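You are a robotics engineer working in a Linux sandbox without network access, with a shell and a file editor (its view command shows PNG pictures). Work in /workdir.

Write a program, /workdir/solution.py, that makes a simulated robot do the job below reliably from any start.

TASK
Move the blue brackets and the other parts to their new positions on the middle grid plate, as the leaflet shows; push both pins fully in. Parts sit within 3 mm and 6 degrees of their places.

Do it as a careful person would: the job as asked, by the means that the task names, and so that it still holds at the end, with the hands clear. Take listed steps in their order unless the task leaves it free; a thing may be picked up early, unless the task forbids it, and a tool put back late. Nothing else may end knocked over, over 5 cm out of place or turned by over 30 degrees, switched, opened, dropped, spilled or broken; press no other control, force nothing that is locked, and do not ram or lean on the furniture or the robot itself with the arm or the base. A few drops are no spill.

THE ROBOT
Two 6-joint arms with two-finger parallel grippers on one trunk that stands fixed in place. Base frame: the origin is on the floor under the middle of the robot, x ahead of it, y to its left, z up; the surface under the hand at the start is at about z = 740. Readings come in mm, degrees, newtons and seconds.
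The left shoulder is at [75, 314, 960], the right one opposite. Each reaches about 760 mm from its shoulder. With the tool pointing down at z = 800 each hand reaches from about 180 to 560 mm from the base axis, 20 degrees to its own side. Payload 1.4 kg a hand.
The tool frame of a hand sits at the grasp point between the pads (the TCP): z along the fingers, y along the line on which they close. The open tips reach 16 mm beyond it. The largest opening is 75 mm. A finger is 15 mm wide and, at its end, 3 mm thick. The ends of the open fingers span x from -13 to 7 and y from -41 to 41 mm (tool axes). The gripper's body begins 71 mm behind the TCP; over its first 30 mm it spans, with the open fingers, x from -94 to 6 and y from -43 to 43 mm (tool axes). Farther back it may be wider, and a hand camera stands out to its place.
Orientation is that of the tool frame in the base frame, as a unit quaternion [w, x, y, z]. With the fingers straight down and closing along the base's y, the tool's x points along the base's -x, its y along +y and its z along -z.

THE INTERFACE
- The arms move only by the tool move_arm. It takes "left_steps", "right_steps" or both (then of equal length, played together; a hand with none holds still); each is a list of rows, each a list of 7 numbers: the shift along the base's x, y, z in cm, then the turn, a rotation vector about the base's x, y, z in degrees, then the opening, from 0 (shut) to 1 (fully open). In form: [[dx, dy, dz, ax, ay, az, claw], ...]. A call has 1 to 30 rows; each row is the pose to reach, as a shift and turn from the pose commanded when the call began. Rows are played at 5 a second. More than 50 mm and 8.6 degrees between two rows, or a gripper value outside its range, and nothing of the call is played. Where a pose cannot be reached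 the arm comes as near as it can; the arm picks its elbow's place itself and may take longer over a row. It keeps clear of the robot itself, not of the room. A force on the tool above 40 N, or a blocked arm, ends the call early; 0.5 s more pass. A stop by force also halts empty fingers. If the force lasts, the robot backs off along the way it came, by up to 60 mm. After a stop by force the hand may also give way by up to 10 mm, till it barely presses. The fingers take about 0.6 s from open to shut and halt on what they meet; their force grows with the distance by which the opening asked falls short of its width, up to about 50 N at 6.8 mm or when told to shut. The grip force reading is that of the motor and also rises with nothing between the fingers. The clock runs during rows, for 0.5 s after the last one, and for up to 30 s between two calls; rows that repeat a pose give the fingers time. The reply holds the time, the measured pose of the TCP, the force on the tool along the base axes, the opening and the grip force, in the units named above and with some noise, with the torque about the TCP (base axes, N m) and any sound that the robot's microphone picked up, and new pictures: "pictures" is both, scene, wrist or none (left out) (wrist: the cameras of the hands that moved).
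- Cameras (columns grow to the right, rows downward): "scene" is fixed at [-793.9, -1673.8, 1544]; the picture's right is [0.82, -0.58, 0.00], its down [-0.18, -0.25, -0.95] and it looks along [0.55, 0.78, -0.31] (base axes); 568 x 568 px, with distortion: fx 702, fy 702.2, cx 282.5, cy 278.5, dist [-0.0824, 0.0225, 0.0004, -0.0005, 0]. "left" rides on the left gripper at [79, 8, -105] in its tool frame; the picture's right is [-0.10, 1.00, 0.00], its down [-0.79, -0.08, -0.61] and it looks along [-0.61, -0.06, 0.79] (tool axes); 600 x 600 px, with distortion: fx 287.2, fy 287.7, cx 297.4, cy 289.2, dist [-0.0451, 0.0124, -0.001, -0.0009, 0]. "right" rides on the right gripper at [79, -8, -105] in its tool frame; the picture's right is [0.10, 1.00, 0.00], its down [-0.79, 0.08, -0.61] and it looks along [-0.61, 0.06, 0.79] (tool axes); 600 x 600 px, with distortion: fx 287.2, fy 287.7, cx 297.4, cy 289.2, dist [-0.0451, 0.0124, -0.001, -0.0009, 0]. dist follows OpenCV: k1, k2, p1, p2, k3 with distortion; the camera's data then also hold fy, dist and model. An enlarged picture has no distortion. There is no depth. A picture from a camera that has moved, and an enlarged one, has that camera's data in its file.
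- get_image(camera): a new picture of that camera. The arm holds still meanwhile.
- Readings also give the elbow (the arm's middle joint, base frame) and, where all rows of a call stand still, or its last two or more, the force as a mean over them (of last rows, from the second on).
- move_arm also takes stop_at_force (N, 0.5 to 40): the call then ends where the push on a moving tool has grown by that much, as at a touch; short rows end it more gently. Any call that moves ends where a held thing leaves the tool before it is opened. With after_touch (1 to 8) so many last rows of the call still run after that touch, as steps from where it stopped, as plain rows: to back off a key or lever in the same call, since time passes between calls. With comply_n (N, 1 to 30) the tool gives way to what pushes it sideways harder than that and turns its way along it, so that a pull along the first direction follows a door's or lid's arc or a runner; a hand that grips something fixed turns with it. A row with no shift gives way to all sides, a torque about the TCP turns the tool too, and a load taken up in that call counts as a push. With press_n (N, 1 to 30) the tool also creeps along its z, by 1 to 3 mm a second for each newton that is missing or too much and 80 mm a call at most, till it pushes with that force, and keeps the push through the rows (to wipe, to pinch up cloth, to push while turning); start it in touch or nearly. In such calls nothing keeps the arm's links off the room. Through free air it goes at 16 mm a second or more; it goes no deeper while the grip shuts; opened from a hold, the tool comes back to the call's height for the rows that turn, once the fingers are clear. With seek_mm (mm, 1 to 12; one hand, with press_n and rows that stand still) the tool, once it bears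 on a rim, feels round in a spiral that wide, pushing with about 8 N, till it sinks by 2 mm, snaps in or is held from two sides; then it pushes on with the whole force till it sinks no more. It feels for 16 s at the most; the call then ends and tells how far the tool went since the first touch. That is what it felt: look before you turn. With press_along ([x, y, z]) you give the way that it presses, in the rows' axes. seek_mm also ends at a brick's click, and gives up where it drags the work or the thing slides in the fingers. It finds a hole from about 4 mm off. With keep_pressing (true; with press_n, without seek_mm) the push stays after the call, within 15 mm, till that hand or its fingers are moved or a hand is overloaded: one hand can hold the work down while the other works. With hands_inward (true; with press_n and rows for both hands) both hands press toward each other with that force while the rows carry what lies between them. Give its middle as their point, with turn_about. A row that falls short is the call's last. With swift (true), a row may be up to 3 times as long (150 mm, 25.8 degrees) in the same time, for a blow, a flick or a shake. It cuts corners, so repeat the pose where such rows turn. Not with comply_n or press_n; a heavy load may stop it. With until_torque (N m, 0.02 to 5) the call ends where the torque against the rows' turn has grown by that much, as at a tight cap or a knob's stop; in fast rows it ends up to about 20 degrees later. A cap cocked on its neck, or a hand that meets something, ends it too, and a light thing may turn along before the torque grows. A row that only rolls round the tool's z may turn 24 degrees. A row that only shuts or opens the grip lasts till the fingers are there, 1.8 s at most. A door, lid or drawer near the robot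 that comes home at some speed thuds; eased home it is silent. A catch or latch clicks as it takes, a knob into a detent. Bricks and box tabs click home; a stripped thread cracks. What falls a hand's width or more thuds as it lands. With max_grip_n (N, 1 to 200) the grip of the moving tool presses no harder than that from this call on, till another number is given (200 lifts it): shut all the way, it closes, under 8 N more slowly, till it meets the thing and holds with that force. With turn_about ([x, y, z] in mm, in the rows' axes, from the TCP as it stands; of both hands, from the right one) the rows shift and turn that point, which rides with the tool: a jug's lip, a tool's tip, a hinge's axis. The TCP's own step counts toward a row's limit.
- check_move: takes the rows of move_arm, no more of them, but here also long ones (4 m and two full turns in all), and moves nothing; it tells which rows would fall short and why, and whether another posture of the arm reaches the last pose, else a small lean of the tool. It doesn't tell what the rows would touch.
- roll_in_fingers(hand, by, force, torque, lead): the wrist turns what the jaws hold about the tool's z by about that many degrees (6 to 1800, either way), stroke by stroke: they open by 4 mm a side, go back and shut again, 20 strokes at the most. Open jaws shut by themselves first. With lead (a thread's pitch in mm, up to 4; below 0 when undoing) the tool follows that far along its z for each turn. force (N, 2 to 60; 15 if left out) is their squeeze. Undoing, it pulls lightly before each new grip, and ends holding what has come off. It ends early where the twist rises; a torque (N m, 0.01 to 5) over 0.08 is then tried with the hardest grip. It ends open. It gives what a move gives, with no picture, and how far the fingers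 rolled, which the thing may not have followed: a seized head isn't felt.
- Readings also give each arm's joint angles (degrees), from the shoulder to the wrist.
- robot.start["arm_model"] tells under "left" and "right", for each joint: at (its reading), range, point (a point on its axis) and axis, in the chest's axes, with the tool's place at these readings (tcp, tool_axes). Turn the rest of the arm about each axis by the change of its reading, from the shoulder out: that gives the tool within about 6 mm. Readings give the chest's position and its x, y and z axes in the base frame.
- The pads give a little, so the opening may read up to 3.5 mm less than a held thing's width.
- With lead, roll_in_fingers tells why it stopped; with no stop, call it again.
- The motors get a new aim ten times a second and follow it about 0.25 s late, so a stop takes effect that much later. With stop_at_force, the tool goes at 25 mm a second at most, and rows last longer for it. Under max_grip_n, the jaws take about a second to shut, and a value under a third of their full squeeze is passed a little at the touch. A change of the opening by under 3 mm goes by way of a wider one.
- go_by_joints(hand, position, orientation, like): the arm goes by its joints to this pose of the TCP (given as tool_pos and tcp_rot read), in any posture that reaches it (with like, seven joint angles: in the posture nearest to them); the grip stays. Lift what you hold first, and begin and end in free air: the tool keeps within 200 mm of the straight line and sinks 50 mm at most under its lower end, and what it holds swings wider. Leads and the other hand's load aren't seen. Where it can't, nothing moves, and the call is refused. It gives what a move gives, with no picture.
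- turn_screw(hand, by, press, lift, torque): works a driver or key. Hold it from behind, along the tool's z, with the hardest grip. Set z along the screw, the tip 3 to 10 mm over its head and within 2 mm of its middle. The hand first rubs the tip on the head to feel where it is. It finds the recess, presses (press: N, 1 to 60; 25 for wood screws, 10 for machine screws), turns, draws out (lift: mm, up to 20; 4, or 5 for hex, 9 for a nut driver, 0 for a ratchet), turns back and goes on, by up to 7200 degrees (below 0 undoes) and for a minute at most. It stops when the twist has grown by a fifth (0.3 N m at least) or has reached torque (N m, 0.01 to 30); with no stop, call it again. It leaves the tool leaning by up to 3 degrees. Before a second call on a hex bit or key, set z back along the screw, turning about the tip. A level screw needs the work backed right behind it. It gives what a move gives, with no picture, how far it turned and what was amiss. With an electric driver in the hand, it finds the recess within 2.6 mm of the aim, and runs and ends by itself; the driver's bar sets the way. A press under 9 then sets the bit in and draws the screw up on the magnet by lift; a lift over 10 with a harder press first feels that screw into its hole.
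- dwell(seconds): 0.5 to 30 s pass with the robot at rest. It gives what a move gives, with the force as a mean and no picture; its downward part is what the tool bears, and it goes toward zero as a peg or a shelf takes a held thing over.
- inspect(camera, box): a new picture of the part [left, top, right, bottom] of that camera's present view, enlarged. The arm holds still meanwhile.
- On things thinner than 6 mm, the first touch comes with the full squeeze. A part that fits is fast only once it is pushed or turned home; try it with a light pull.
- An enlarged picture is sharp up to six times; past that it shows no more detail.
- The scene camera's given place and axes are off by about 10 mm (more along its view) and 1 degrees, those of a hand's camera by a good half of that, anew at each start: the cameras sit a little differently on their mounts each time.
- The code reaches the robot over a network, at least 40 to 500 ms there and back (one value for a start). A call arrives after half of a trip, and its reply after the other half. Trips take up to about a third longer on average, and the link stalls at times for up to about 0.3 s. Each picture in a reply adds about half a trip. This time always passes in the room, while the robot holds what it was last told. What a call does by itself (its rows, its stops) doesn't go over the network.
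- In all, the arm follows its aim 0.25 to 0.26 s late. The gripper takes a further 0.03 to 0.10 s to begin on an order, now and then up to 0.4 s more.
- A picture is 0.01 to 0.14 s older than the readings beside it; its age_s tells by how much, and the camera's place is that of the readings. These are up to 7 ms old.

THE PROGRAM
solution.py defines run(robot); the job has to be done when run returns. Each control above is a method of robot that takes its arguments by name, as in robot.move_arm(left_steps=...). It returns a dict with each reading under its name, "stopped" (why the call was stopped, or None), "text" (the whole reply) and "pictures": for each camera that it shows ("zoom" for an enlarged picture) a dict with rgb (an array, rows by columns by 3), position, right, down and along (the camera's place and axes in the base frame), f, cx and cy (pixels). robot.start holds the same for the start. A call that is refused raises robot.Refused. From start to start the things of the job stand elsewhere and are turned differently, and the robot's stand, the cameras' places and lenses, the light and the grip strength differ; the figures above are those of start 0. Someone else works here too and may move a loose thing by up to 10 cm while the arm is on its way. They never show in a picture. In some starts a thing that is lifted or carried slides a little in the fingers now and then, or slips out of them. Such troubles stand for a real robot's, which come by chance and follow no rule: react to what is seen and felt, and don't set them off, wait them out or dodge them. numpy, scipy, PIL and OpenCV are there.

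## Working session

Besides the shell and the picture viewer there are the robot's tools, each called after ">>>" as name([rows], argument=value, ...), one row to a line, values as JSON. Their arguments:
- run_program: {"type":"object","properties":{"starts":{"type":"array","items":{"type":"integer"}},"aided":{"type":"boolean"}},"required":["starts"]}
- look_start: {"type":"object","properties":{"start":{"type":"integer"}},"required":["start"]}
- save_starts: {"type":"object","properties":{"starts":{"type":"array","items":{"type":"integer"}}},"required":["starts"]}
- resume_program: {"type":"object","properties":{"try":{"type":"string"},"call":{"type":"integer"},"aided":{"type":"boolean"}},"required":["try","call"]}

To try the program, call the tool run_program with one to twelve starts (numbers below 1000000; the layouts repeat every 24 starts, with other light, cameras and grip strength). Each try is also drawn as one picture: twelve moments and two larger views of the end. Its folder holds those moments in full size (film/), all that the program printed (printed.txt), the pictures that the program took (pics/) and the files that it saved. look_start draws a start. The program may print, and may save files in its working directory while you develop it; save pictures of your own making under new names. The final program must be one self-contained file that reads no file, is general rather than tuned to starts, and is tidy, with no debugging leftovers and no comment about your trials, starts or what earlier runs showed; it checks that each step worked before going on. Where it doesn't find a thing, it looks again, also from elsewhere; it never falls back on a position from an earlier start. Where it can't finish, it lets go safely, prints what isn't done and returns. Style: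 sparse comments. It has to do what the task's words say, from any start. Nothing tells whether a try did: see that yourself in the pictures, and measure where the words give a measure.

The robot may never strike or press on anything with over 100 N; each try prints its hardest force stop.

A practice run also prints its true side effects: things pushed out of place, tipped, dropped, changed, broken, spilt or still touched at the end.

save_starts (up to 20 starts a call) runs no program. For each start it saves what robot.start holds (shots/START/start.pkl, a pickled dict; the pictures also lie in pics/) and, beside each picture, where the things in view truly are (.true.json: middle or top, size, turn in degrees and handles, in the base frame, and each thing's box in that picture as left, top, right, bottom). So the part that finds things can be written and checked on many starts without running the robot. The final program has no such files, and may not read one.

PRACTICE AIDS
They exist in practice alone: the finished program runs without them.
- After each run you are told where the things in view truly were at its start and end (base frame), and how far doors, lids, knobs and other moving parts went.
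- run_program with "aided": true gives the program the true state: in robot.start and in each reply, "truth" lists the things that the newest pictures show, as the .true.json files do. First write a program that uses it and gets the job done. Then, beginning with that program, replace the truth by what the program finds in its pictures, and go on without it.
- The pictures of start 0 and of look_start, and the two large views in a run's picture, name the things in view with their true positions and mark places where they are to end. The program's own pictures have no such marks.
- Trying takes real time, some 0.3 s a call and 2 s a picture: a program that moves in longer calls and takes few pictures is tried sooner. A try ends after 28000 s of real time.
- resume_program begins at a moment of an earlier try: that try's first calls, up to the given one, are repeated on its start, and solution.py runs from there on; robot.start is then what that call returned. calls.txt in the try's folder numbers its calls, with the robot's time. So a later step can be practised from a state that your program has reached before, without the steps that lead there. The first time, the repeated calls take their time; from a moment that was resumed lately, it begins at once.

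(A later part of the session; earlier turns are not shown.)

```bash
cd /workdir && cat src/a_head.py src/b_shapes.py src/c_view.py
```

```text
"""Rebuilds the test fixture on the middle grid plate, guided by the hand cameras.

Poses are 4x4 matrices in mm. The hole grids fix where a camera truly is; parts are
found by fitting their outlines to the edges in its picture.
"""
import itertools
from collections import namedtuple
from functools import cached_property, lru_cache

import cv2
import numpy as np
from scipy.spatial import ConvexHull
from scipy.spatial.transform import Rotation

PITCH = 50.0
TABLE = 740.0
EYE = 23.1
WIDEST = 75.0
PARKING, HANDOVER = 3.0, 6.0
LEAST_BEND = 25.0
JOINTS = [0, 1, 3, 4, 5, 6]
MEETING = np.array([400.0, 0, 880])
PAD = np.array([-1.5, 0, 10])
UP = np.array([0.0, 0.0, 1.0])


# ---------------------------------------------------------------- poses

def pose(p=(0, 0, 0), turn=(0, 0, 0)):
    T = np.eye(4)
    T[:3, :3] = cv2.Rodrigues(np.radians(np.array(turn, float)))[0]
    T[:3, 3] = p
    return T


def inv(T):
    out = np.eye(4)
    out[:3, :3] = T[:3, :3].T
    out[:3, 3] = -T[:3, :3].T @ T[:3, 3]
    return out


def apply(T, P):
    return np.asarray(P, float) @ T[:3, :3].T + T[:3, 3]


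def nudge(T, d):
    """Shifts by d[:3] and turns by d[3:] degrees about the pose's origin, in base axes."""
    out = pose(T[:3, 3] + d[:3], d[3:] if len(d) > 3 else (0, 0, 0))
    out[:3, :3] = out[:3, :3] @ T[:3, :3]
    return out


def gap(A, B):
    """The nudge that takes B to A."""
    turn = Rotation.from_matrix(A[:3, :3] @ B[:3, :3].T).as_rotvec(degrees=True)
    return np.r_[A[:3, 3] - B[:3, 3], turn]


def norm(v):
    return np.linalg.norm(v, axis=-1)


def unit(v):
    return v / np.maximum(norm(v), 1e-9)[..., None]


def spread(sigmas, T=None):
    """Covariance of a pose from its sigmas along T's axes, or along the base's."""
    A = np.kron(np.eye(2), np.eye(3) if T is None else T[:3, :3])
    return A @ np.diag(np.square(np.array(sigmas, float))) @ A.T


# ---------------------------------------------------------------- shapes

def trace(ends, inner, eye, step):
    """Points along edges, their outward normals, and points that must be in sight for them."""
    run = ends[:, 1] - ends[:, 0]
    total = np.r_[0, np.cumsum(norm(run))]
    s = np.arange(step / 2, total[-1], step)
    i = np.searchsorted(total, s) - 1
    P = ends[i, 0] + unit(run[i]) * (s - total[i])[:, None]
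    N = unit(np.cross(run[i], P - eye))
    N *= np.sign(((P - inner) * N).sum(1))[:, None]
    return P, N, P + 0.3 * N + 1.2 * unit(eye - P)


class Solid:
    """A convex piece: its face planes, and its edges with the two faces at each."""
    tone = 0

    def __init__(self, points, drawn=True):
        hull = ConvexHull(points)
        self.drawn = drawn
        self.points = hull.points[hull.vertices]
        self.centre = self.points.mean(0)
        self.radius = norm(self.points - self.centre).max()
        _, first, face = np.unique(np.round(hull.equations, 3) + 0.0, axis=0,
                                   return_index=True, return_inverse=True)
        face = face.ravel()
        self.planes = hull.equations[first]
        edges = np.array([(*np.delete(hull.simplices[i], k), face[i], face[j])
                          for i, row in enumerate(hull.neighbors) for k, j in enumerate(row)
                          if face[i] < face[j]])
        self.ends = hull.points[edges[:, :2]]
        self.faces = edges[:, 2:]

    def depth(self, P):
        """Signed distance of points, below zero inside."""
        return (P @ self.planes[:, :3].T + self.planes[:, 3]).max(-1)

    def blocks(self, eye, P, grow):
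        a = self.planes[:, :3] @ eye + self.planes[:, 3] - grow
        b = (P - eye) @ self.planes[:, :3].T
        b[np.abs(b) < 1e-9] = 1e-9
        t = -a / b
        enter = np.where(b < 0, t, 0).max(1)
        leave = np.where(b > 0, t, 1).min(1)
        return enter < np.minimum(leave, 1)

    def outline(self, eye, step):
        front = self.planes[:, :3] @ eye + self.planes[:, 3] > 0
        return trace(self.ends[front[self.faces[:, 0]] != front[self.faces[:, 1]]], self.centre, eye, step)


class Wire:
    """A run of edges that is always seen as a silhouette."""
    drawn, tone = True, 0

    def __init__(self, points):
        self.centre = points.mean(0)
        self.ends = np.stack([points[:-1], points[1:]], 1)

    def outline(self, eye, step):
        return trace(self.ends, self.centre, eye, step)


class Ring:
    """A disc or a chamfered bore in a face; tone is -1 if darker inside, 1 if lighter."""
    drawn = True

    def __init__(self, centre, radius, tone=0, chamfer=0.0, axis=UP):
        self.centre, self.axis = np.array(centre, float), np.array(axis, float)
        self.radius, self.tone, self.chamfer = radius, tone, chamfer
        u = unit(np.cross(self.axis, (1.0, 0.1, 0.2)))
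        self.plane = np.array([u, np.cross(self.axis, u)])

    def outline(self, eye, step):
        out = arc(1, int(np.clip(9 * self.radius / step, 6, 24))) @ self.plane
        sight = unit(eye - self.centre)
        rise = sight @ self.axis
        rim = self.centre + (self.radius + self.chamfer) * out
        P = np.where((out @ sight > rise)[:, None], rim, rim - self.chamfer * (out + self.axis))
        N = unit(np.cross(np.cross(self.axis, out), P - eye))
        N *= np.sign((N * out).sum(1))[:, None]
        seen = slice(None if rise > 0.3 else 0)
        return P[seen], N[seen], rim[seen] + 0.4 * self.axis


def bevel(profile, lo, hi, c):
    """A convex outline drawn out from lo to hi along z, with chamfered rims."""
    profile = np.array(profile, float)
    side = unit(np.roll(profile, -1, 0) - profile)
    out = np.c_[side[:, 1], -side[:, 0]]
    out *= np.sign(((profile - profile.mean(0)) * out).sum(1))[:, None]
    both = out + np.roll(out, 1, 0)
    inner = profile - c * both / (both * out).sum(1)[:, None]
    return np.vstack([np.c_[ring, np.full(len(ring), z)] for ring, z in
                      ((inner, lo), (profile, lo + c), (profile, hi - c), (inner, hi))])


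def arc(r, n=24, lo=0.0, hi=360.0):
    a = np.radians(np.linspace(lo, hi, n, endpoint=hi - lo < 360))
    return r * np.c_[np.cos(a), np.sin(a)]


def slab(length, width, lo, hi, corner=1.5, c=0.6):
    centres = np.array([(1, 1), (-1, 1), (-1, -1), (1, -1)]) * (length / 2 - corner, width / 2 - corner)
    profile = np.vstack([p + arc(corner, 3, 90 * k, 90 * k + 90) for k, p in enumerate(centres)])
    return bevel(profile, lo, hi, c)


def lathe(*radius_at_z, n=20):
    return np.vstack([np.c_[arc(r, n), np.full(n, z)] for r, z in radius_at_z])


def box(x, y, z):
    return np.array(list(itertools.product(x, y, z)), float)


# ---------------------------------------------------------------- pictures

class View:
    """One picture with its lens, and the pose from which it is believed to be taken."""

    def __init__(self, picture):
        self.rgb = np.asarray(picture["rgb"], np.float32)
        self.smooth = cv2.GaussianBlur(self.rgb, (0, 0), 0.6)
        self.f = np.array([picture["f"], picture.get("fy", picture["f"])], float)
        self.c = np.array([picture["cx"], picture["cy"]], float)
        self.dist = np.array(picture.get("dist", np.zeros(5)), float)
        axes = np.array([picture["right"], picture["down"], picture["along"]], float).T
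        self.read = pose(picture["position"])
        self.read[:3, :3] = Rotation.from_matrix(axes).as_matrix()
        self.T = self.read

    @cached_property
    def edge_distance(self):
        """For each of eight edge directions, how far every pixel is from such an edge."""
        lifted = cv2.GaussianBlur(np.sqrt(self.rgb + 6) * 160, (0, 0), 1.0)
        gx, gy = cv2.Sobel(lifted, -1, 1, 0), cv2.Sobel(lifted, -1, 0, 1)
        best = np.hypot(gx, gy).argmax(2)[..., None]
        gx, gy = (np.take_along_axis(g, best, 2)[..., 0] for g in (gx, gy))
        edges = cv2.Canny(gx.astype(np.int16), gy.astype(np.int16), 130, 230, L2gradient=True) > 0
        angle = np.arctan2(gy, gx) * 8 / np.pi
        return np.stack([cv2.distanceTransform(np.uint8(~edges | (np.abs((angle - k + 4) % 8 - 4) > 1.1)),
                                               cv2.DIST_L2, 3) for k in range(8)])

    @property
    def eye(self):
        return self.T[:3, 3]

    def project(self, P):
        X = (P - self.eye) @ self.T[:3, :3]
        z = np.maximum(X[..., 2], 1e-3)
        x, y = np.clip(X[..., 0] / z, -2, 2), np.clip(X[..., 1] / z, -2, 2)
        k1, k2, p1, p2, k3 = self.dist
        r = x * x + y * y
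        g = 1 + r * (k1 + r * (k2 + r * k3))
        return np.stack([x * g + 2 * p1 * x * y + p2 * (r + 2 * x * x),
                         y * g + p1 * (r + 2 * y * y) + 2 * p2 * x * y], -1) * self.f + self.c

    def inside(self, uv, margin=3):
        size = np.array(self.rgb.shape[1::-1])
        return ((uv > margin) & (uv < size - 1 - margin)).all(-1)

    def rays(self, uv):
        K = np.array([[self.f[0], 0, self.c[0]], [0, self.f[1], self.c[1]], [0, 0, 1]])
        xy = cv2.undistortPoints(np.array(uv, float).reshape(-1, 1, 2), K, self.dist).reshape(-1, 2)
        return unit(np.c_[xy, np.ones(len(xy))] @ self.T[:3, :3].T)

    def on_level(self, uv, z):
        rays = self.rays(uv)
        return self.eye + rays * ((z - self.eye[2]) / np.minimum(rays[:, 2], -0.02))[:, None]

    def sample(self, uv, image=None):
        uv = uv.astype(np.float32)
        return cv2.remap(self.smooth if image is None else image, uv[..., 0], uv[..., 1],
                         cv2.INTER_LINEAR, borderMode=cv2.BORDER_REPLICATE)
```

```bash
cd /workdir && cat src/d_fit.py src/e_models.py src/f_arm.py
```

```text
# ---------------------------------------------------------------- fitting outlines to edges

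class Thing:
    """A model (solids and rings) at a pose; grow widens what it is taken to hide."""

    def __init__(self, name, model, T, grow=0.0):
        self.name, self.model, self.T, self.grow = name, model, T, grow
        self.solids = [piece for piece in model if isinstance(piece, Solid)]

    def at(self, T):
        return Thing(self.name, self.model, T, self.grow)

    def hides(self, eye, P, grow):
        back = inv(self.T)
        eye, P = apply(back, eye), apply(back, P)
        sight = unit(P - eye)
        hidden = np.zeros(len(P), bool)
        for solid in self.solids:
            near = norm(np.cross(solid.centre - eye, sight)) < solid.radius + 2 * grow
            if near.any():
                hidden[near] |= solid.blocks(eye, P[near], grow)
        return hidden

    def depth(self, P, within=15.0):
        P = apply(inv(self.T), P)
        depth = np.full(len(P), within)
        for solid in self.solids:
            near = norm(P - solid.centre) < solid.radius + within
            if near.any():
                depth[near] = np.minimum(depth[near], solid.depth(P[near]))
        return depth


class Outline:
    """The visible edge points of some things, and how a nudge about pivot moves them."""

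    def __init__(self, view, things, others, pivot, step):
        rows, owners = [np.zeros((0, 10))], [np.zeros(0, int)]
        for k, thing in enumerate(things):
            eye = apply(inv(thing.T), view.eye)
            for piece in thing.model:
                if piece.drawn:
                    P, N, lit = piece.outline(eye, max(step * norm(piece.centre - eye) / view.f[0], 0.5))
                    rows.append(np.c_[apply(thing.T, P), N @ thing.T[:3, :3].T, apply(thing.T, lit),
                                      np.full(len(P), piece.tone)])
                    owners.append(np.full(len(P), k))
        rows, owners = np.vstack(rows), np.concatenate(owners)
        keep = view.inside(view.project(rows[:, :3]), 5) & ((rows[:, :3] - view.eye) @ view.T[:3, 2] > 25)
        for thing, grow in [(t, 0.0) for t in things] + [(t, t.grow) for t in others]:
            keep[keep] = ~thing.hides(view.eye, rows[keep, 6:9], grow)
        self.P, N, self.tone, self.owner = rows[keep, :3], rows[keep, 3:6], rows[keep, 9], owners[keep]
        self.uv = view.project(self.P)
        by_shift = np.stack([view.project(self.P + 0.1 * e) - self.uv for e in np.eye(3)], -1) / 0.1
        self.motion = np.concatenate([by_shift, np.radians(np.cross((self.P - pivot)[:, None], by_shift))], -1)
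        along = unit(np.einsum("nij,nj->ni", by_shift, np.cross(N, self.P - view.eye)))
        across = along[:, ::-1] * (1, -1)
        scale = np.einsum("ni,nij,nj->n", across, by_shift, N)
        self.normal, self.scale = across * np.sign(scale)[:, None], np.abs(scale)
        self.J = np.einsum("ni,nij->nj", self.normal, self.motion)

    def search(self, view, cov, centre):
        """Beam search for the nudge that lays the points on edges of their direction."""
        pick = np.linspace(0, len(self.uv) - 1, min(len(self.uv), 220)).astype(int)
        L = np.linalg.cholesky(cov + 1e-9 * np.eye(6))
        A = (self.motion[pick] @ L).reshape(-1, 6)
        _, reach, axes = np.linalg.svd(A, full_matrices=False)
        reach, L, A = reach / np.sqrt(len(pick)), L @ axes.T, (A @ axes.T).astype(np.float32)
        uv = (self.uv[pick] + self.motion[pick] @ centre).astype(np.float32)
        bins = np.round(np.arctan2(self.normal[pick, 1], self.normal[pick, 0]) * 8 / np.pi).astype(int) % 8
        distance = view.edge_distance
        rng = np.random.default_rng(0)
        tolerance = np.clip(reach[0] / 5, 1.5, 7)
        z = 1.3 * rng.standard_normal((5000 if reach[0] > 10 else 1500, 6))
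        while True:
            at = uv + (z.astype(np.float32) @ A.T).reshape(len(z), -1, 2) + 0.5
            d = distance[bins, at[..., 1].astype(int).clip(0, distance.shape[1] - 1),
                         at[..., 0].astype(int).clip(0, distance.shape[2] - 1)]
            score = (1 / (1 + (d / tolerance) ** 2)).mean(1) - 0.004 * (z ** 2).sum(1)
            if tolerance < 1.2:
                return centre + L @ z[score.argmax()]
            best = z[np.argsort(-score)[:40]]
            jitter = np.minimum(0.6 * tolerance / np.maximum(reach, 1e-6), 0.6)
            z = np.vstack([best, (best + jitter * rng.standard_normal((45, *best.shape))).reshape(-1, 6)])
            tolerance *= 0.72

    def measure(self, view, span):
        """Offset of the best edge along each normal in pixels, and its weight."""
        s = np.arange(-span - 1, span + 1.01, 0.5)
        line = self.uv[:, None] + s[:, None] * self.normal[:, None]
        side = 0.8 * self.normal[:, None, ::-1] * (1, -1)
        profile = (view.sample(line - side) + view.sample(line) + view.sample(line + side)) / 3
        change = profile[:, 2:] - profile[:, :-2]
        strength = norm(change) * (self.tone[:, None] * change.sum(2) <= 0)
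        a, b, c = strength[:, :-2], strength[:, 1:-1], strength[:, 2:]
        merit = b * ((b >= a) & (b > c)) * np.exp(-0.5 * (s[2:-2] / (0.7 * span)) ** 2)
        n, k = np.arange(len(merit)), merit.argmax(1)
        a, b, c = a[n, k], b[n, k], c[n, k]
        offset = s[2:-2][k] + 0.25 * (a - c) / np.minimum(a - 2 * b + c, -1e-6) * (merit[n, k] > 0)
        contrast = b / np.sqrt(profile.mean((1, 2)) + 6) * (merit[n, k] > 0)
        return offset, np.clip((contrast - 0.3) / 0.9, 0, 1)


class Fit:
    """Moves things as one body, within cov about pivot, till their outlines lie on edges."""

    def __init__(self, view, things, others, pivot, cov, step=5.0):
        self.move, self.support, self.info = np.eye(4), 0.0, np.zeros((6, 6))
        self.shares = np.zeros(len(things))
        self.cov, self.nudge, d = cov, np.zeros(6), np.zeros(6)
        prior, frame = np.linalg.inv(cov + 1e-9 * np.eye(6)), pose(pivot)
        left = cov
        for span in (None, None, 3.0, 2.0, 2.0):
            moved = [t.at(self.move @ t.T) for t in things]
            outline = Outline(view, moved, others, pivot + d[:3], step)
            self.count = len(outline.uv)
            if self.count < 12:
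                self.move, self.support = np.eye(4), 0.0
                return
            if span is None:
                if np.einsum("ni,ij,nj->n", outline.J, left, outline.J).mean() < 1.5:
                    continue
                change, left = outline.search(view, left, np.zeros(6)), cov / 25
            else:
                offset, weight = outline.measure(view, span)
                sigma = np.hypot(0.3, 0.2 * outline.scale)
                change = np.zeros(6)
                for _ in range(5):
                    miss = (offset - outline.J @ change) / sigma
                    w = weight / sigma ** 2 / (1 + (miss / span) ** 2) ** 2 * min(1, (25 / self.count) ** 0.7)
                    self.info = outline.J.T * w @ outline.J
                    change = np.linalg.solve(self.info + prior, outline.J.T @ (w * offset) - prior @ d)
                hits = (weight > 0) & (np.abs(miss) < 2.8)
                self.support = hits.mean()
                self.shares = (np.bincount(outline.owner, hits, len(things))
                               / np.maximum(np.bincount(outline.owner, None, len(things)), 8))
            d = gap(nudge(nudge(frame, d), change), frame)
            self.move = nudge(frame, d) @ inv(frame)
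        self.nudge, self.cov = d, np.linalg.inv(self.info + prior)


# ---------------------------------------------------------------- the kit (origin at the seat, x along the part)

def grid(nx, ny):
    return box(np.arange(nx) - (nx - 1) / 2, np.arange(ny) - (ny - 1) / 2, [0]) * PITCH


def peg(x):
    return Solid(lathe((4, 0), (4, -7), (2.6, -10), n=12) + (x, 0, 0))


def plate_model(nx, ny):
    return [Solid(slab(nx * PITCH - 0.2, ny * PITCH - 0.2, -20, 0, 4, 0.8)),
            *(Ring(p, 4.2, -1, 1.2) for p in grid(nx, ny))]


def riser_model():
    return [Solid(slab(74, 28, 0, 20, 2)), peg(-25), peg(25), *(Ring((x, 0, 20), 4.1, -1, 1.2) for x in (-25, 25))]


def bracket_model():
    profile = np.vstack([[(-17, 7), (17, 7)], arc(14, 13, 5, 175) + (0, EYE)])
    lugs = [Solid(bevel(profile, y, y + 7, 0.5)[:, [0, 2, 1]]) for y in (-14, 7)]
    return [Solid(slab(70, 28, 0, 9, 2)), *lugs, peg(-25), peg(25), *(Ring((x, 0, 9.2), 4, 1) for x in (-25, 25))]


def pillar_model():
    return [Solid(lathe((9.4, 0), (10, 0.6), (10, 17.6), (9.4, 18.2), n=28)),
            Solid(lathe((3, 17), (3, 24.5), (1.5, 27), n=12)), peg(0)]


def link_model():
    return [Solid(slab(180, 26, -6, 6, 4)[:, [0, 2, 1]] + (0, 0, 13))]


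def strip_model():
    return [Solid(slab(130, 50, 0, 6, 3, 0.4)), *(Ring((x, 0, 6), 3.6, 0, 1) for x in (-50, 50))]


def pin_model():
    """Its origin is under the head, and x runs to the tip."""
    return [Solid(lathe((7.3, -16), (8, -15.3), (8, -0.5), (7.5, 0))[:, [2, 0, 1]]),
            Solid(lathe((4, -1), (4, 31), (1.8, 38), n=12)[:, [2, 0, 1]])]


def cradle_model():
    rails = [Solid(box(x, y, (4, top)), drawn=False) for x, top in (((-4.5, 3.5), 19), ((17.5, 25.5), 23))
             for y in ((-45, -28.5), (-19.5, 19.5), (28.5, 45))]
    return [Solid(box((-28, 28), (-45, 45), (0, 7)), drawn=False), *rails]


# ---------------------------------------------------------------- the arms

class Chain:
    """Kinematics of one arm: a turret, three pitch joints and a two-axis wrist."""

    def __init__(self, start, hand):
        model = start["arm_model"][hand]
        chest = pose(start["chest position"])
        chest[:3, :3] = Rotation.from_matrix(np.array(start["chest axes"]).T).as_matrix()
        self.at, self.range = np.array(model["at"])[JOINTS], np.array(model["range"])[JOINTS]
        self.points = P = apply(chest, np.array(model["point"])[JOINTS])
        self.axes = unit(np.array(model["axis"])[JOINTS] @ chest[:3, :3].T)
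        tool = pose(model["tcp"])
        tool[:3, :3] = Rotation.from_matrix(np.array(model["tool_axes"]).T).as_matrix()
        self.tool = chest @ tool
        wrist = P[5] + self.axes[5] * ((P[4] - P[5]) @ self.axes[5])
        self.wrist = apply(inv(self.tool), wrist)
        self.shoulder = np.array([norm(P[1, :2] - P[0, :2]), P[1, 2]])
        self.links = norm(np.diff([P[1], P[2], P[3], wrist], axis=0))
        out = unit(P[1] - P[0]) * (1, 1, 0)
        side = np.cross(UP, out)
        self.sense = np.sign((self.axes * [UP, side, side, side, out, self.tool[:3, 2]]).sum(1))
        self.zero = np.zeros(6)
        self.zero = self.at - self.solve(self.tool)

    def forward(self, q):
        """The tool's pose, and the joints' points and axes."""
        T, points, axes = np.eye(4), [], []
        for point, axis, angle in zip(self.points, self.axes, q - self.at):
            points.append(apply(T, point))
            axes.append(T[:3, :3] @ axis)
            T = T @ pose(point, axis * angle) @ pose(-point)
        return T @ self.tool, np.array(points), np.array(axes)

    def solve(self, T, bend=0.0):
        """Joint angles with the elbow up; the tool is drawn in till the elbow has that bend."""
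        wrist, x, z = apply(T, self.wrist), T[:3, 0], T[:3, 2]
        dx, dy = wrist[:2] - self.points[0, :2]
        out = np.array([dx, dy, 0]) / np.hypot(dx, dy)
        side = np.array([-out[1], out[0], 0])
        hang = np.arctan2(z @ out, -z[2])
        upper, fore, last = self.links
        r = np.hypot(dx, dy) - last * np.sin(hang) - self.shoulder[0]
        h = wrist[2] + last * np.cos(hang) - self.shoulder[1]
        span = upper ** 2 + fore ** 2 + 2 * upper * fore * np.cos(np.radians(bend))
        r = min(r, np.sqrt(max(span - h * h, 0)))
        elbow = np.arccos(np.clip((r * r + h * h - upper ** 2 - fore ** 2) / (2 * upper * fore), -1, 1))
        pitch = np.arctan2(r, h) - np.arctan2(fore * np.sin(elbow), upper + fore * np.cos(elbow))
        axis = out * np.cos(hang) + UP * np.sin(hang)
        return self.zero + self.sense * np.degrees([
            np.arctan2(dy, dx), pitch, elbow, np.pi - hang - pitch - elbow,
            np.arcsin(np.clip(z @ side, -1, 1)), np.arctan2(axis @ T[:3, 1], -axis @ x)])

    def slack(self, q):
        """Degrees left to the nearest joint limit or to a nearly straight elbow."""
        return min((q - self.range[:, 0]).min(), (self.range[:, 1] - q).min(), (q[2] - self.zero[2] - LEAST_BEND) / 2)


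class Arm:
    """One arm, with a Kalman filter on how its true pose differs from its readings.

    The state holds joint offsets, sag under gravity, shifts of the base and of the tool,
    and a passing error per joint. Backlash is followed from the way each joint last turned.
    """
    SIGMA = np.r_[1.5, 1.5, 1.5, 2, 2, 2, [0.8] * 6, 7, 7, 5, 1.5, 1.5, 1.5, 0.4, 0.4, 0.4]
    PASSING = np.array([0.08, 0.08, 0.12, 0.25, 0.2, 0.15])
    BACKLASH = np.array([0.115, 0.04, 0, 0, 0.04, 0.03])

    def __init__(self, robot, hand):
        self.robot, self.hand, self.chain = robot, hand, Chain(robot.start, hand)
        self.state, self.cov = np.zeros(27), np.diag(np.r_[self.SIGMA, self.PASSING] ** 2)
        self.lash, self.q = np.zeros(6), self.chain.at
        self.take(robot.start)
        self.aim = self.home = self.read
        self.opening = WIDEST
        self.mount = inv(self.read) @ View(robot.start["pictures"][hand]).read
        self.mount_cov = spread([3, 3, 7, 0.4, 0.4, 0.4], self.mount)
        self.held = self.grip = None

    def take(self, reply):
        self.read = pose(reply[self.hand + "_tool_pos"])
        self.read[:3, :3] = Rotation.from_quat(np.roll(reply[self.hand + "_tcp_rot"], -1)).as_matrix()
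        self.width = reply[self.hand + "_gripper_width"]
        self.force = np.array(reply[self.hand + "_contact_force"])
        q = self.chain.solve(self.read)
        turned, self.q = q - self.q, q
        self.lash = np.clip(self.lash - turned, -self.BACKLASH, self.BACKLASH)
        kept = np.exp(-0.1 - norm(turned) / 25)
        fade = np.r_[np.ones(21), np.full(6, kept)]
        self.state *= fade
        self.cov = self.cov * np.outer(fade, fade) + np.diag(np.r_[np.zeros(21), self.PASSING ** 2 * (1 - kept ** 2)])

    def effect(self, q):
        """How the state shifts and turns the tool at these joint angles."""
        T, points, axes = self.chain.forward(q)
        J = np.vstack([np.radians(np.cross(axes, T[:3, 3] - points)).T, axes.T])
        lever = (axes * np.cross(UP, apply(T, (-40, 0, -90)) - points)).sum(1) / 400
        return np.hstack([J, J * lever, np.eye(6)[:, :3], np.kron(np.eye(2), T[:3, :3]), J])

    def error(self, q, lash=0.0):
        H = self.effect(q)
        return H @ self.state + H[:, :6] @ (lash + np.zeros(6))

    @property
    def T(self):
        return nudge(self.read, self.error(self.q, self.lash))

    @property
    def doubt(self):
        H = self.effect(self.q)
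        return H @ self.cov @ H.T

    def learn(self, true, cov):
        """Takes in a tool pose that was fitted with self.doubt as its prior."""
        H, doubt = self.effect(self.q), self.doubt
        gain = self.cov @ H.T @ np.linalg.inv(doubt)
        for _ in range(2):
            self.state += gain @ gap(true, self.T)
        self.cov -= gain @ (doubt - cov) @ gain.T

    def reading_for(self, T):
        read = T
        for _ in range(2):
            read = nudge(T, -self.error(self.chain.solve(read, LEAST_BEND / 2)))
        return read

    def play(self, aims, opening=None, picture=False, **options):
        """Plays commanded poses as rows; returns the reply of the last call."""
        self.opening = self.opening if opening is None else float(np.clip(opening, 0, WIDEST))
        for first in range(0, len(aims), 30):
            part = aims[first:first + 30]
            rows = [[*map(float, gap(aim, self.aim) * (0.1, 0.1, 0.1, 1, 1, 1)), self.opening / WIDEST] for aim in part]
            shown = "wrist" if picture and first + 30 >= len(aims) else "none"
            reply = self.robot.move_arm(**{self.hand + "_steps": rows}, pictures=shown, **options)
            self.take(reply)
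            self.aim = part[-1]
            if reply["stopped"] or "out of reach" in reply["text"]:
                self.aim = self.read
                break
        return reply

    def line(self, goal, step=8.0):
        d = gap(goal, self.aim)
        n = int(np.ceil(max(norm(d[:3]) / step, norm(d[3:]) / 4, 1)))
        return [nudge(self.aim, d * k / n) for k in range(1, n + 1)]

    def shift(self, d, step=8.0, **options):
        goal = nudge(self.aim, np.array(d, float))
        goal = self.chain.forward(self.chain.solve(goal, LEAST_BEND - 7))[0]
        return self.play(self.line(goal, step) + [goal], **options)

    def move_to(self, T, step=8.0, **options):
        """A short straight move of the true tool to T."""
        return self.play(self.line(self.reading_for(T), step) + [self.reading_for(T)], **options)

    def correct(self, T, **options):
        return self.shift(gap(T, self.T), **options)

    def snap(self):
        return View(self.robot.get_image(camera=self.hand)["pictures"][self.hand])
```

```bash
cd /workdir && cat src/g_hand.py src/h_plan.py
```

```text
# ---------------------------------------------------------------- the gripper (tool axes)

FINGER = np.array([(16, -8.2, 3.2), (-8.3, -29, 7.4), (-34, -53, 18.1), (-47, -77, 25), (-56, -97, 30)])
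FINGER_FRONT = 5.0
CAMERA_BOX = (73, 99), (-21, 21), (-134, -106)
WRIST_BOX = (-75, -13), (-30, 30), (-230, -130)


def tool_turn(yaw, lean, tilt=0.0):
    """The tool pointing down, leaning toward yaw with its camera behind."""
    return pose(turn=(0, 0, yaw)) @ pose(turn=(tilt, 0, 0)) @ pose(turn=(0, 180 - lean, 0))


def finger_section(z, width, side):
    back, thick = (np.interp(-z, -FINGER[:, 0], FINGER[:, k]) for k in (1, 2))
    return back, side * width / 2, side * (width / 2 + thick)


def finger_edges(width):
    return [Wire(np.array([(5, 18.1, -34), (5, 7.4, -8.3), (5, 3.2, 16), (5, -0.5, 16), (-8.1, 0, 16), (-43.6, 0, -34)])
                 * (1, side, 1) + (0, side * width / 2, 0)) for side in (-1, 1)]


@lru_cache(None)
def hand_model(width, whole=False):
    """The fingers and the body that the hand's camera sees; if whole, the camera and the wrist too."""
    def section(z, side):
        back, inner, outer = finger_section(z, width, side)
        return box((back, FINGER_FRONT), (inner, outer), [z])

    pieces = [np.vstack([section(a, side), section(b, side)]) for side in (-1, 1) for a, b in ((16, -8.3), (-8.3, -56))]
    pieces.append(box((-97, 9), (-max(46, width / 2 + 33), max(46, width / 2 + 33)), (-130, -51)))
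    if whole:
        pieces += [box(*CAMERA_BOX), box((9, 73), (-21, 21), (-150, -115)), box(*WRIST_BOX)]
    return [Solid(points, drawn=False) for points in pieces]


@lru_cache(None)
def hand_points(width):
    """Points on the fingers, the body and the camera, for clearance checks."""
    points = [box(np.linspace(-97, 7, 7), np.linspace(-1, 1, 7) * max(44, width / 2 + 31), (-55, -87)),
              *(box(*(np.linspace(*ends, 3) for ends in size)) for size in (CAMERA_BOX, WRIST_BOX))]
    for z, side in itertools.product((16, 11, 5, -2, -9, -17, -25, -34, -47), (-1, 1)):
        back, inner, outer = finger_section(z, width, side)
        points.append(box(np.linspace(back, FINGER_FRONT, int((FINGER_FRONT - back) / 9) + 2), (inner, outer), [z]))
    return np.vstack(points)


# ---------------------------------------------------------------- grasps

Grasp = namedtuple("Grasp", "cost width opening taking holding")
Grasp.__doc__ = "The tool's pose on a part as it takes it, and once the part lies flat on the pads."
FLIPS = [(0, 0, 0), (0, 0, 180), (180, 0, 0), (0, 180, 0)]
ACROSS = {"x": pose(turn=(0, 0, 90)), "y": pose(), "z": pose(turn=(90, 0, 0))}


class Kind:
    """A sort of part: its shape and the grasps that it allows.

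    sides is how low the fingertips go on it and where its flanks end; lead is the way out of
    its seat, mates are the points that meet the seat, turns the poses that look the same.
    pinches, as (axis, width, spots), are other places to take it by when it lies askew.
    """

    def __init__(self, model, width, sides, lead, mates, pinches, shifts=(0,), tilts=(0,), play=2.5,
                 turns=FLIPS[:2]):
        self.model, self.width, self.sides, self.pinches, self.play = model, width, sides, pinches, play
        self.lead, self.mates = np.array(lead, float), np.array(mates, float)
        self.grasps = [Grasp(((lean - 8) / 28) ** 2 + ((shift - shifts[0]) / 28) ** 2 + abs(tilt) / 4 + 2 * (tilt != 0),
                             width, min(width + 18, WIDEST), self.upright(lean, shift, tilt), self.upright(lean, shift, 0))
                       for lean, shift, tilt in itertools.product(range(-35, 51, 5), shifts, tilts)]
        self.grasps.sort(key=lambda grasp: grasp.cost)
        solids = [piece for piece in model if isinstance(piece, Solid)]
        self.corners = np.vstack([solid.points for solid in solids])
        self.points = np.vstack([np.linspace(a, b, int(norm(b - a) / 9) + 2) for solid in solids
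                                 for a, b in solid.ends if norm(b - a) > 2.2])
        self.points = np.unique(np.round(self.points / 2) * 2, axis=0)
        self.centre = (self.corners.min(0) + self.corners.max(0)) / 2
        self.turns = [pose(self.centre, turn) @ pose(-self.centre) for turn in turns]

    def upright(self, lean, shift, tilt):
        G = tool_turn(0, lean, tilt)
        G[:3, 3] = (shift, 0, 0) - apply(G, PAD)
        G[2, 3] += self.sides[0] - apply(G, box((-8.2, 5), (-self.width / 2, self.width / 2), [16]))[:, 2].min()
        G[:3, 3] -= G[:3, 1] * (G[:3, 1] @ (G[:3, 3] - (shift, 0, np.mean(self.sides))))
        return G

    def meets(self, G, opening):
        hand = Thing("hand", hand_model(opening), G)
        return hand.depth(self.points, 2).min() < 0 or Thing("", self.model, inv(G)).depth(hand_points(opening), 2).min() < 0.5

    @cached_property
    def all_grasps(self):
        grasps = list(self.grasps)
        for axis, width, spots in self.pinches:
            opening = min(width + 14, WIDEST)
            for spot, angle, flip, shallow in itertools.product(spots, range(0, 360, 15), (0, 180), (0, 3)):
                at = pose(spot) @ ACROSS[axis] @ pose(turn=(0, angle, 0)) @ pose(turn=(0, 0, flip))
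                G = at @ pose(-PAD - shallow * UP)
                if not (self.meets(G, width + 3) or self.meets(G, opening)):
                    cost = 2 + shallow / 3 + norm(spot - self.centre) / 30 + 4 * (opening < width + 8)
                    grasps += [Grasp(cost + abs(tilt) / 8, width, opening, at @ pose(turn=(tilt, 0, 0)) @ inv(at) @ G, G)
                               for tilt in (0, -16, 16)]
        return sorted(grasps, key=lambda grasp: grasp.cost)


TILTS = (0, -7, 7, -11, 11, -14, 14, -17, 17)
PEGS = [(-25, 0, -10), (25, 0, -10)]
RISER = Kind(riser_model(), 28, (5, 20), (0, 0, 10), PEGS,
             [("y", 28, box((0, 22), [0], (7, 13))), ("z", 20, box((0, 11), (-6, 6), [10]))], (0, -12, 12), TILTS)
BRACKET = Kind(bracket_model(), 28, (7, 30), (0, 0, 10), PEGS,
               [("y", 28, [(0, 0, 12), (0, 0, 20), (0, 0, 29), (26, 0, 4.5)]), ("z", 9, box([29], (-11, 11), [4.5])),
                ("z", 37, box([0], (-9, 9), [18.5])), ("x", 29, box([0], (-9, 9), [22])),
                ("x", 70, box([0], (-6, 6), [4.5]))])
PILLAR = Kind(pillar_model(), 20, (3.5, 18), (0, 0, 10), [(0, 0, -10)],
              [("y", 20, box([0], [0], (3, 9, 15))), ("y", 8, [(0, 0, -7)])], turns=[(0, 0, a) for a in range(0, 360, 15)])
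LINK = Kind(link_model(), 12, (9, 26), (0, 0, 28), [(-75, 0, 0), (75, 0, 0)],
            [("y", 12, box((0, 40), [0], (9, 17))), ("z", 26, box((0, 25, 45), (-1.5, 1.5), [13]))],
            (0, -12, 12, -24, 24, -34, 34), play=2.0, turns=FLIPS)
STRIP = Kind(strip_model(), 50, (-6, 6), (0, 0, 9), [(-50, 0, 0), (50, 0, 0)],
             [("y", 50, box((0, 20, 40), [0], (3, 5))), ("z", 6, [*box((0, 35), (-15, 15), [3]), (52, 0, 3)])],
             (0, -15, 15, -30, 30, -45, 45), TILTS, turns=FLIPS)
PIN = Kind(pin_model(), 16, (-5, 5), (-38, 0, 0), [(38, 0, 0)],
           [("y", 16, [(-8, 0, 0)]), ("y", 8, box((12, 22), [0], [0]))], (-12.5,), turns=[(a, 0, 0) for a in range(0, 360, 10)])


# ---------------------------------------------------------------- planning

class Part(Thing):
    """A part of the job. seated says that it sits in holes, so that its pose is exact."""

    def __init__(self, name, kind, T, seated=False):
        super().__init__(name, kind.model, T, 0.0 if seated else 1.0)
        self.kind, self.seated = kind, seated

    def put(self, T, seated=False):
        self.T, self.seated, self.grow = T, seated, 0.0 if seated else 1.0

    def nearest(self, T):
        """The pose equal to T that is turned least from the part's."""
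        return min((T @ turn for turn in self.kind.turns), key=lambda option: norm(gap(option, self.T)[3:]))


def clearance(points, obstacles):
    return min(points[:, 2].min() - TABLE, *(thing.depth(points).min() for thing in obstacles))


def approach(tool):
    """The steepest way to and from this tool pose that stays between the pads."""
    return unit(UP - tool[2, 1] * tool[:3, 1] - 0.8 * abs(tool[2, 1]) * tool[:3, 2])


def stance_cost(arm, tool, opening, away, obstacles):
    """How awkward it is to work at this tool pose and to leave it by the shift away."""
    ends, points = (tool, nudge(tool, away)), hand_points(opening)
    tips, there = points[:, 2] > -3, apply(tool, points)
    if there[:, 2].min() < TABLE or min(arm.chain.slack(arm.chain.solve(T)) for T in ends) < -6:
        return np.inf
    room = min(clearance(there[tips], obstacles) + 1, clearance(there[~tips], obstacles) - 2)
    if room < 1 or min(clearance(there + away * k, obstacles) for k in (0.4, 1)) < 0.5:
        return np.inf
    slack = min(arm.chain.slack(arm.chain.solve(arm.reading_for(T))) for T in ends)
    return 3 * np.exp(-slack / 4) + 3 * np.exp(-(room - 1) / 1.5) + tool[2, 1] ** 2 if slack > 0 else np.inf


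def best_stance(arm, kind, T, G, opening, obstacles, seat):
    """The cheapest of the part's equal poses for this grasp, with its cost; seat if it is put there."""
    options = [(option, tool) for option in (T @ turn for turn in kind.turns) for tool in [option @ G] if tool[2, 2] < -0.2]
    options.sort(key=lambda pair: pair[1][2, 1] ** 2 - min(arm.chain.slack(arm.chain.solve(pair[1])), 25) / 50)
    best = np.inf, T
    for option, tool in options[:4]:
        away = T[:3, :3] @ (kind.lead + 10 * unit(kind.lead)) if seat else 24 * approach(tool)
        cost = stance_cost(arm, tool, opening, away, obstacles)
        if cost < best[0] and (seat or not kind.meets(inv(option) @ nudge(tool, away / 2), opening)):
            best = cost, option
    return best


def hands_apart(first, second, rel):
    """Whether two hands with these openings keep clear, the second being at rel from the first."""
    return all(Thing("hand", hand_model(a, True), T).depth(hand_points(b), 4).min() > 3
               for a, b, T in ((first, second, inv(rel)), (second, first, rel)))


@lru_cache(None)
def offering_poses(arm):
    """Tool poses between the arms at which this arm has room to spare in all joints."""
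    turns = itertools.product(range(0, 360, 20), range(-30, 91, 15), range(-75, 76, 15))
    poses = [pose(MEETING) @ tool_turn(*turn) for turn in turns]
    return np.array([T for T in poses if arm.chain.slack(arm.chain.solve(T)) > 12])


Meeting = namedtuple("Meeting", "taker grasp tool")


class Planner:
    """Chooses hands and grasps for a move, by way of a parking place or a hand-over if need be."""

    def __init__(self, arms, kind, goal, stations, obstacles):
        self.arms, self.kind, self.obstacles = arms, kind, obstacles
        self.goal, self.stations, self.known = goal, stations, {}

    def stance(self, arm, T, G, opening, seat):
        key = arm.hand, T.tobytes(), G.tobytes(), opening, seat
            self.known[key] = best_stance(arm, self.kind, T, G, opening, self.obstacles, seat)

    def first_step(self, T):
        """The arm, the grasp and the pose by which to pick the part up, or None."""
        return (self.take(T, self.kind.grasps, PARKING + 1.5, 0)[1] or self.take(T, self.kind.grasps, 13, 1)[1]
                or self.take(T, self.kind.all_grasps, 28, 2)[1])

    def take(self, T, grasps, limit, detours):
        best = limit, None
        for grasp, arm in itertools.product(grasps, self.arms):
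            if grasp.cost < best[0]:
                cost, at = self.stance(arm, T, grasp.taking, grasp.opening, False)
                if cost + grasp.cost < best[0]:
                    rest, step = self.onward(arm, grasp, best[0] - cost - grasp.cost, detours)
                    if step is not None:
                        best = cost + grasp.cost + rest, (arm, grasp, at)
        return best

    def onward(self, arm, grasp, limit, detours):
        """The cost and the next step with the part in hand: a pose to put it at, a meeting, or None."""
        best = limit, None
        cost = self.stance(arm, self.goal, grasp.holding, grasp.opening, True)[0]
        if cost < limit:
            best = cost, self.goal
        for rest, station in self.parking if detours > 0 and PARKING < best[0] else ():
            if rest < best[0]:
                cost = rest + self.stance(arm, station, grasp.holding, grasp.opening, True)[0]
                best = (cost, station) if cost < best[0] else best
        for rest, taker, second in self.receiving if detours > 1 and HANDOVER < best[0] else ():
            if rest < best[0] - 1 and taker is not arm:
                tool = self.meet(arm, grasp, taker, second)
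                if tool is not None:
                    return rest, Meeting(taker, second, tool)
        return best

    @cached_property
    def parking(self):
        routes = [(self.take(station, self.kind.grasps, 6, 0), station) for station in self.stations]
        return sorted(((PARKING + cost, station) for (cost, step), station in routes if step), key=lambda r: r[0])

    @cached_property
    def receiving(self):
        """Grasps in which a hand can take the part over and get it to its goal, cheapest first."""
        options = []
        for grasp, arm in itertools.product(self.kind.all_grasps, self.arms):
            if grasp.cost < 3.2 and np.allclose(grasp.taking, grasp.holding):
                rest, step = self.onward(arm, grasp, 9, 1)
                if step is not None:
                    options += [(HANDOVER + grasp.cost + rest, arm, grasp._replace(holding=turn @ grasp.holding))
                                for turn in self.kind.turns[::len(self.kind.turns) // 12 or 1]]
        return sorted(options, key=lambda option: option[0])

    def meet(self, giver, first, taker, second):
        """Where the giver holds the part out so that the taker can come at it, or None."""
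        rel = inv(first.holding) @ second.holding
        if rel[2, 2] > 0.5 or not all(
                hands_apart(first.width, second.opening, rel @ pose(-back * UP))
                and hands_apart(first.opening, second.width, pose(back * UP) @ rel) for back in (0, 15)):
            return None
        A = offering_poses(giver)
        B = A @ rel
        wrists = [T[:, :3, :3] @ arm.chain.wrist + T[:, :3, 3] for arm, T in ((giver, A), (taker, B))]
        apart = (wrists[0] - wrists[1])[:, 1] * np.sign(giver.home[1, 3])
        for k in np.argsort(-apart + 120 * np.maximum(A[:, 2, 2], B[:, 2, 2])):
            if apart[k] > 150 and B[k, 2, 2] < 0.1 and all(
                    arm.chain.slack(arm.chain.solve(T @ pose(-back * UP))) > 9
                    and clearance(apply(T, hand_points(WIDEST)), self.obstacles) > 12
                    for arm, T, back in ((taker, B[k], 0), (taker, B[k], 80), (giver, A[k], 60))):
                return A[k]
        return None


def joint_path(chain, knots):
    """Poses along straight runs in joint space that start and end gently."""
    poses = []
    for a, b in zip(knots, knots[1:]):
        probe = [chain.forward(a + (b - a) * t)[0] for t in np.linspace(0, 1, 7)]
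        steps = np.array([gap(B, A) for A, B in zip(probe, probe[1:])])
        size = 6 * max(norm(steps[:, :3]).max() / 42, norm(steps[:, 3:]).max() / 7.5)
        if size > 0.02:
            t = np.linspace(0, np.pi, int(np.ceil(size * np.pi / 2)) + 2)[1:]
            poses += [chain.forward(a + (b - a) * s)[0] for s in (1 - np.cos(t)) / 2]
    return poses


def plan_travel(arm, goal, obstacles):
    """Commanded poses that take the tool to goal, over the obstacles."""
    chain, first, last = arm.chain, arm.aim, arm.reading_for(goal)
    points = hand_points(round(arm.opening if arm.held is None else arm.held.kind.width))
    if arm.held:
        points = np.vstack([points, apply(arm.grip, arm.held.kind.points)])

    def joints(T, z=None):
        q = chain.solve(T) if z is None else chain.solve(nudge(T, UP * max(z - T[2, 3], 0)), LEAST_BEND + 6)
        return np.clip(q, chain.range[:, 0] + 1, chain.range[:, 1] - 1)

    def room(T):
        return clearance(apply(nudge(T, arm.error(chain.solve(T))), points), obstacles)

    ends = [(T[:3, 3], room(T)) for T in (first, last)]
    tried = []
    for level in (None, *np.arange(20, 181, 25) + min(first[2, 3], last[2, 3])):
        via = [] if level is None else [joints(first, level), joints(last, level)]
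        poses = joint_path(chain, [joints(first), *via, joints(last)]) or [last]
        spare = min(room(T) - min(14, *(r - 1.5 + 0.2 * norm(T[:3, 3] - p) for p, r in ends)) for T in poses)
        if spare >= 0:
            return poses
        tried.append((spare, poses))
    return max(tried, key=lambda result: result[0])[1]
```

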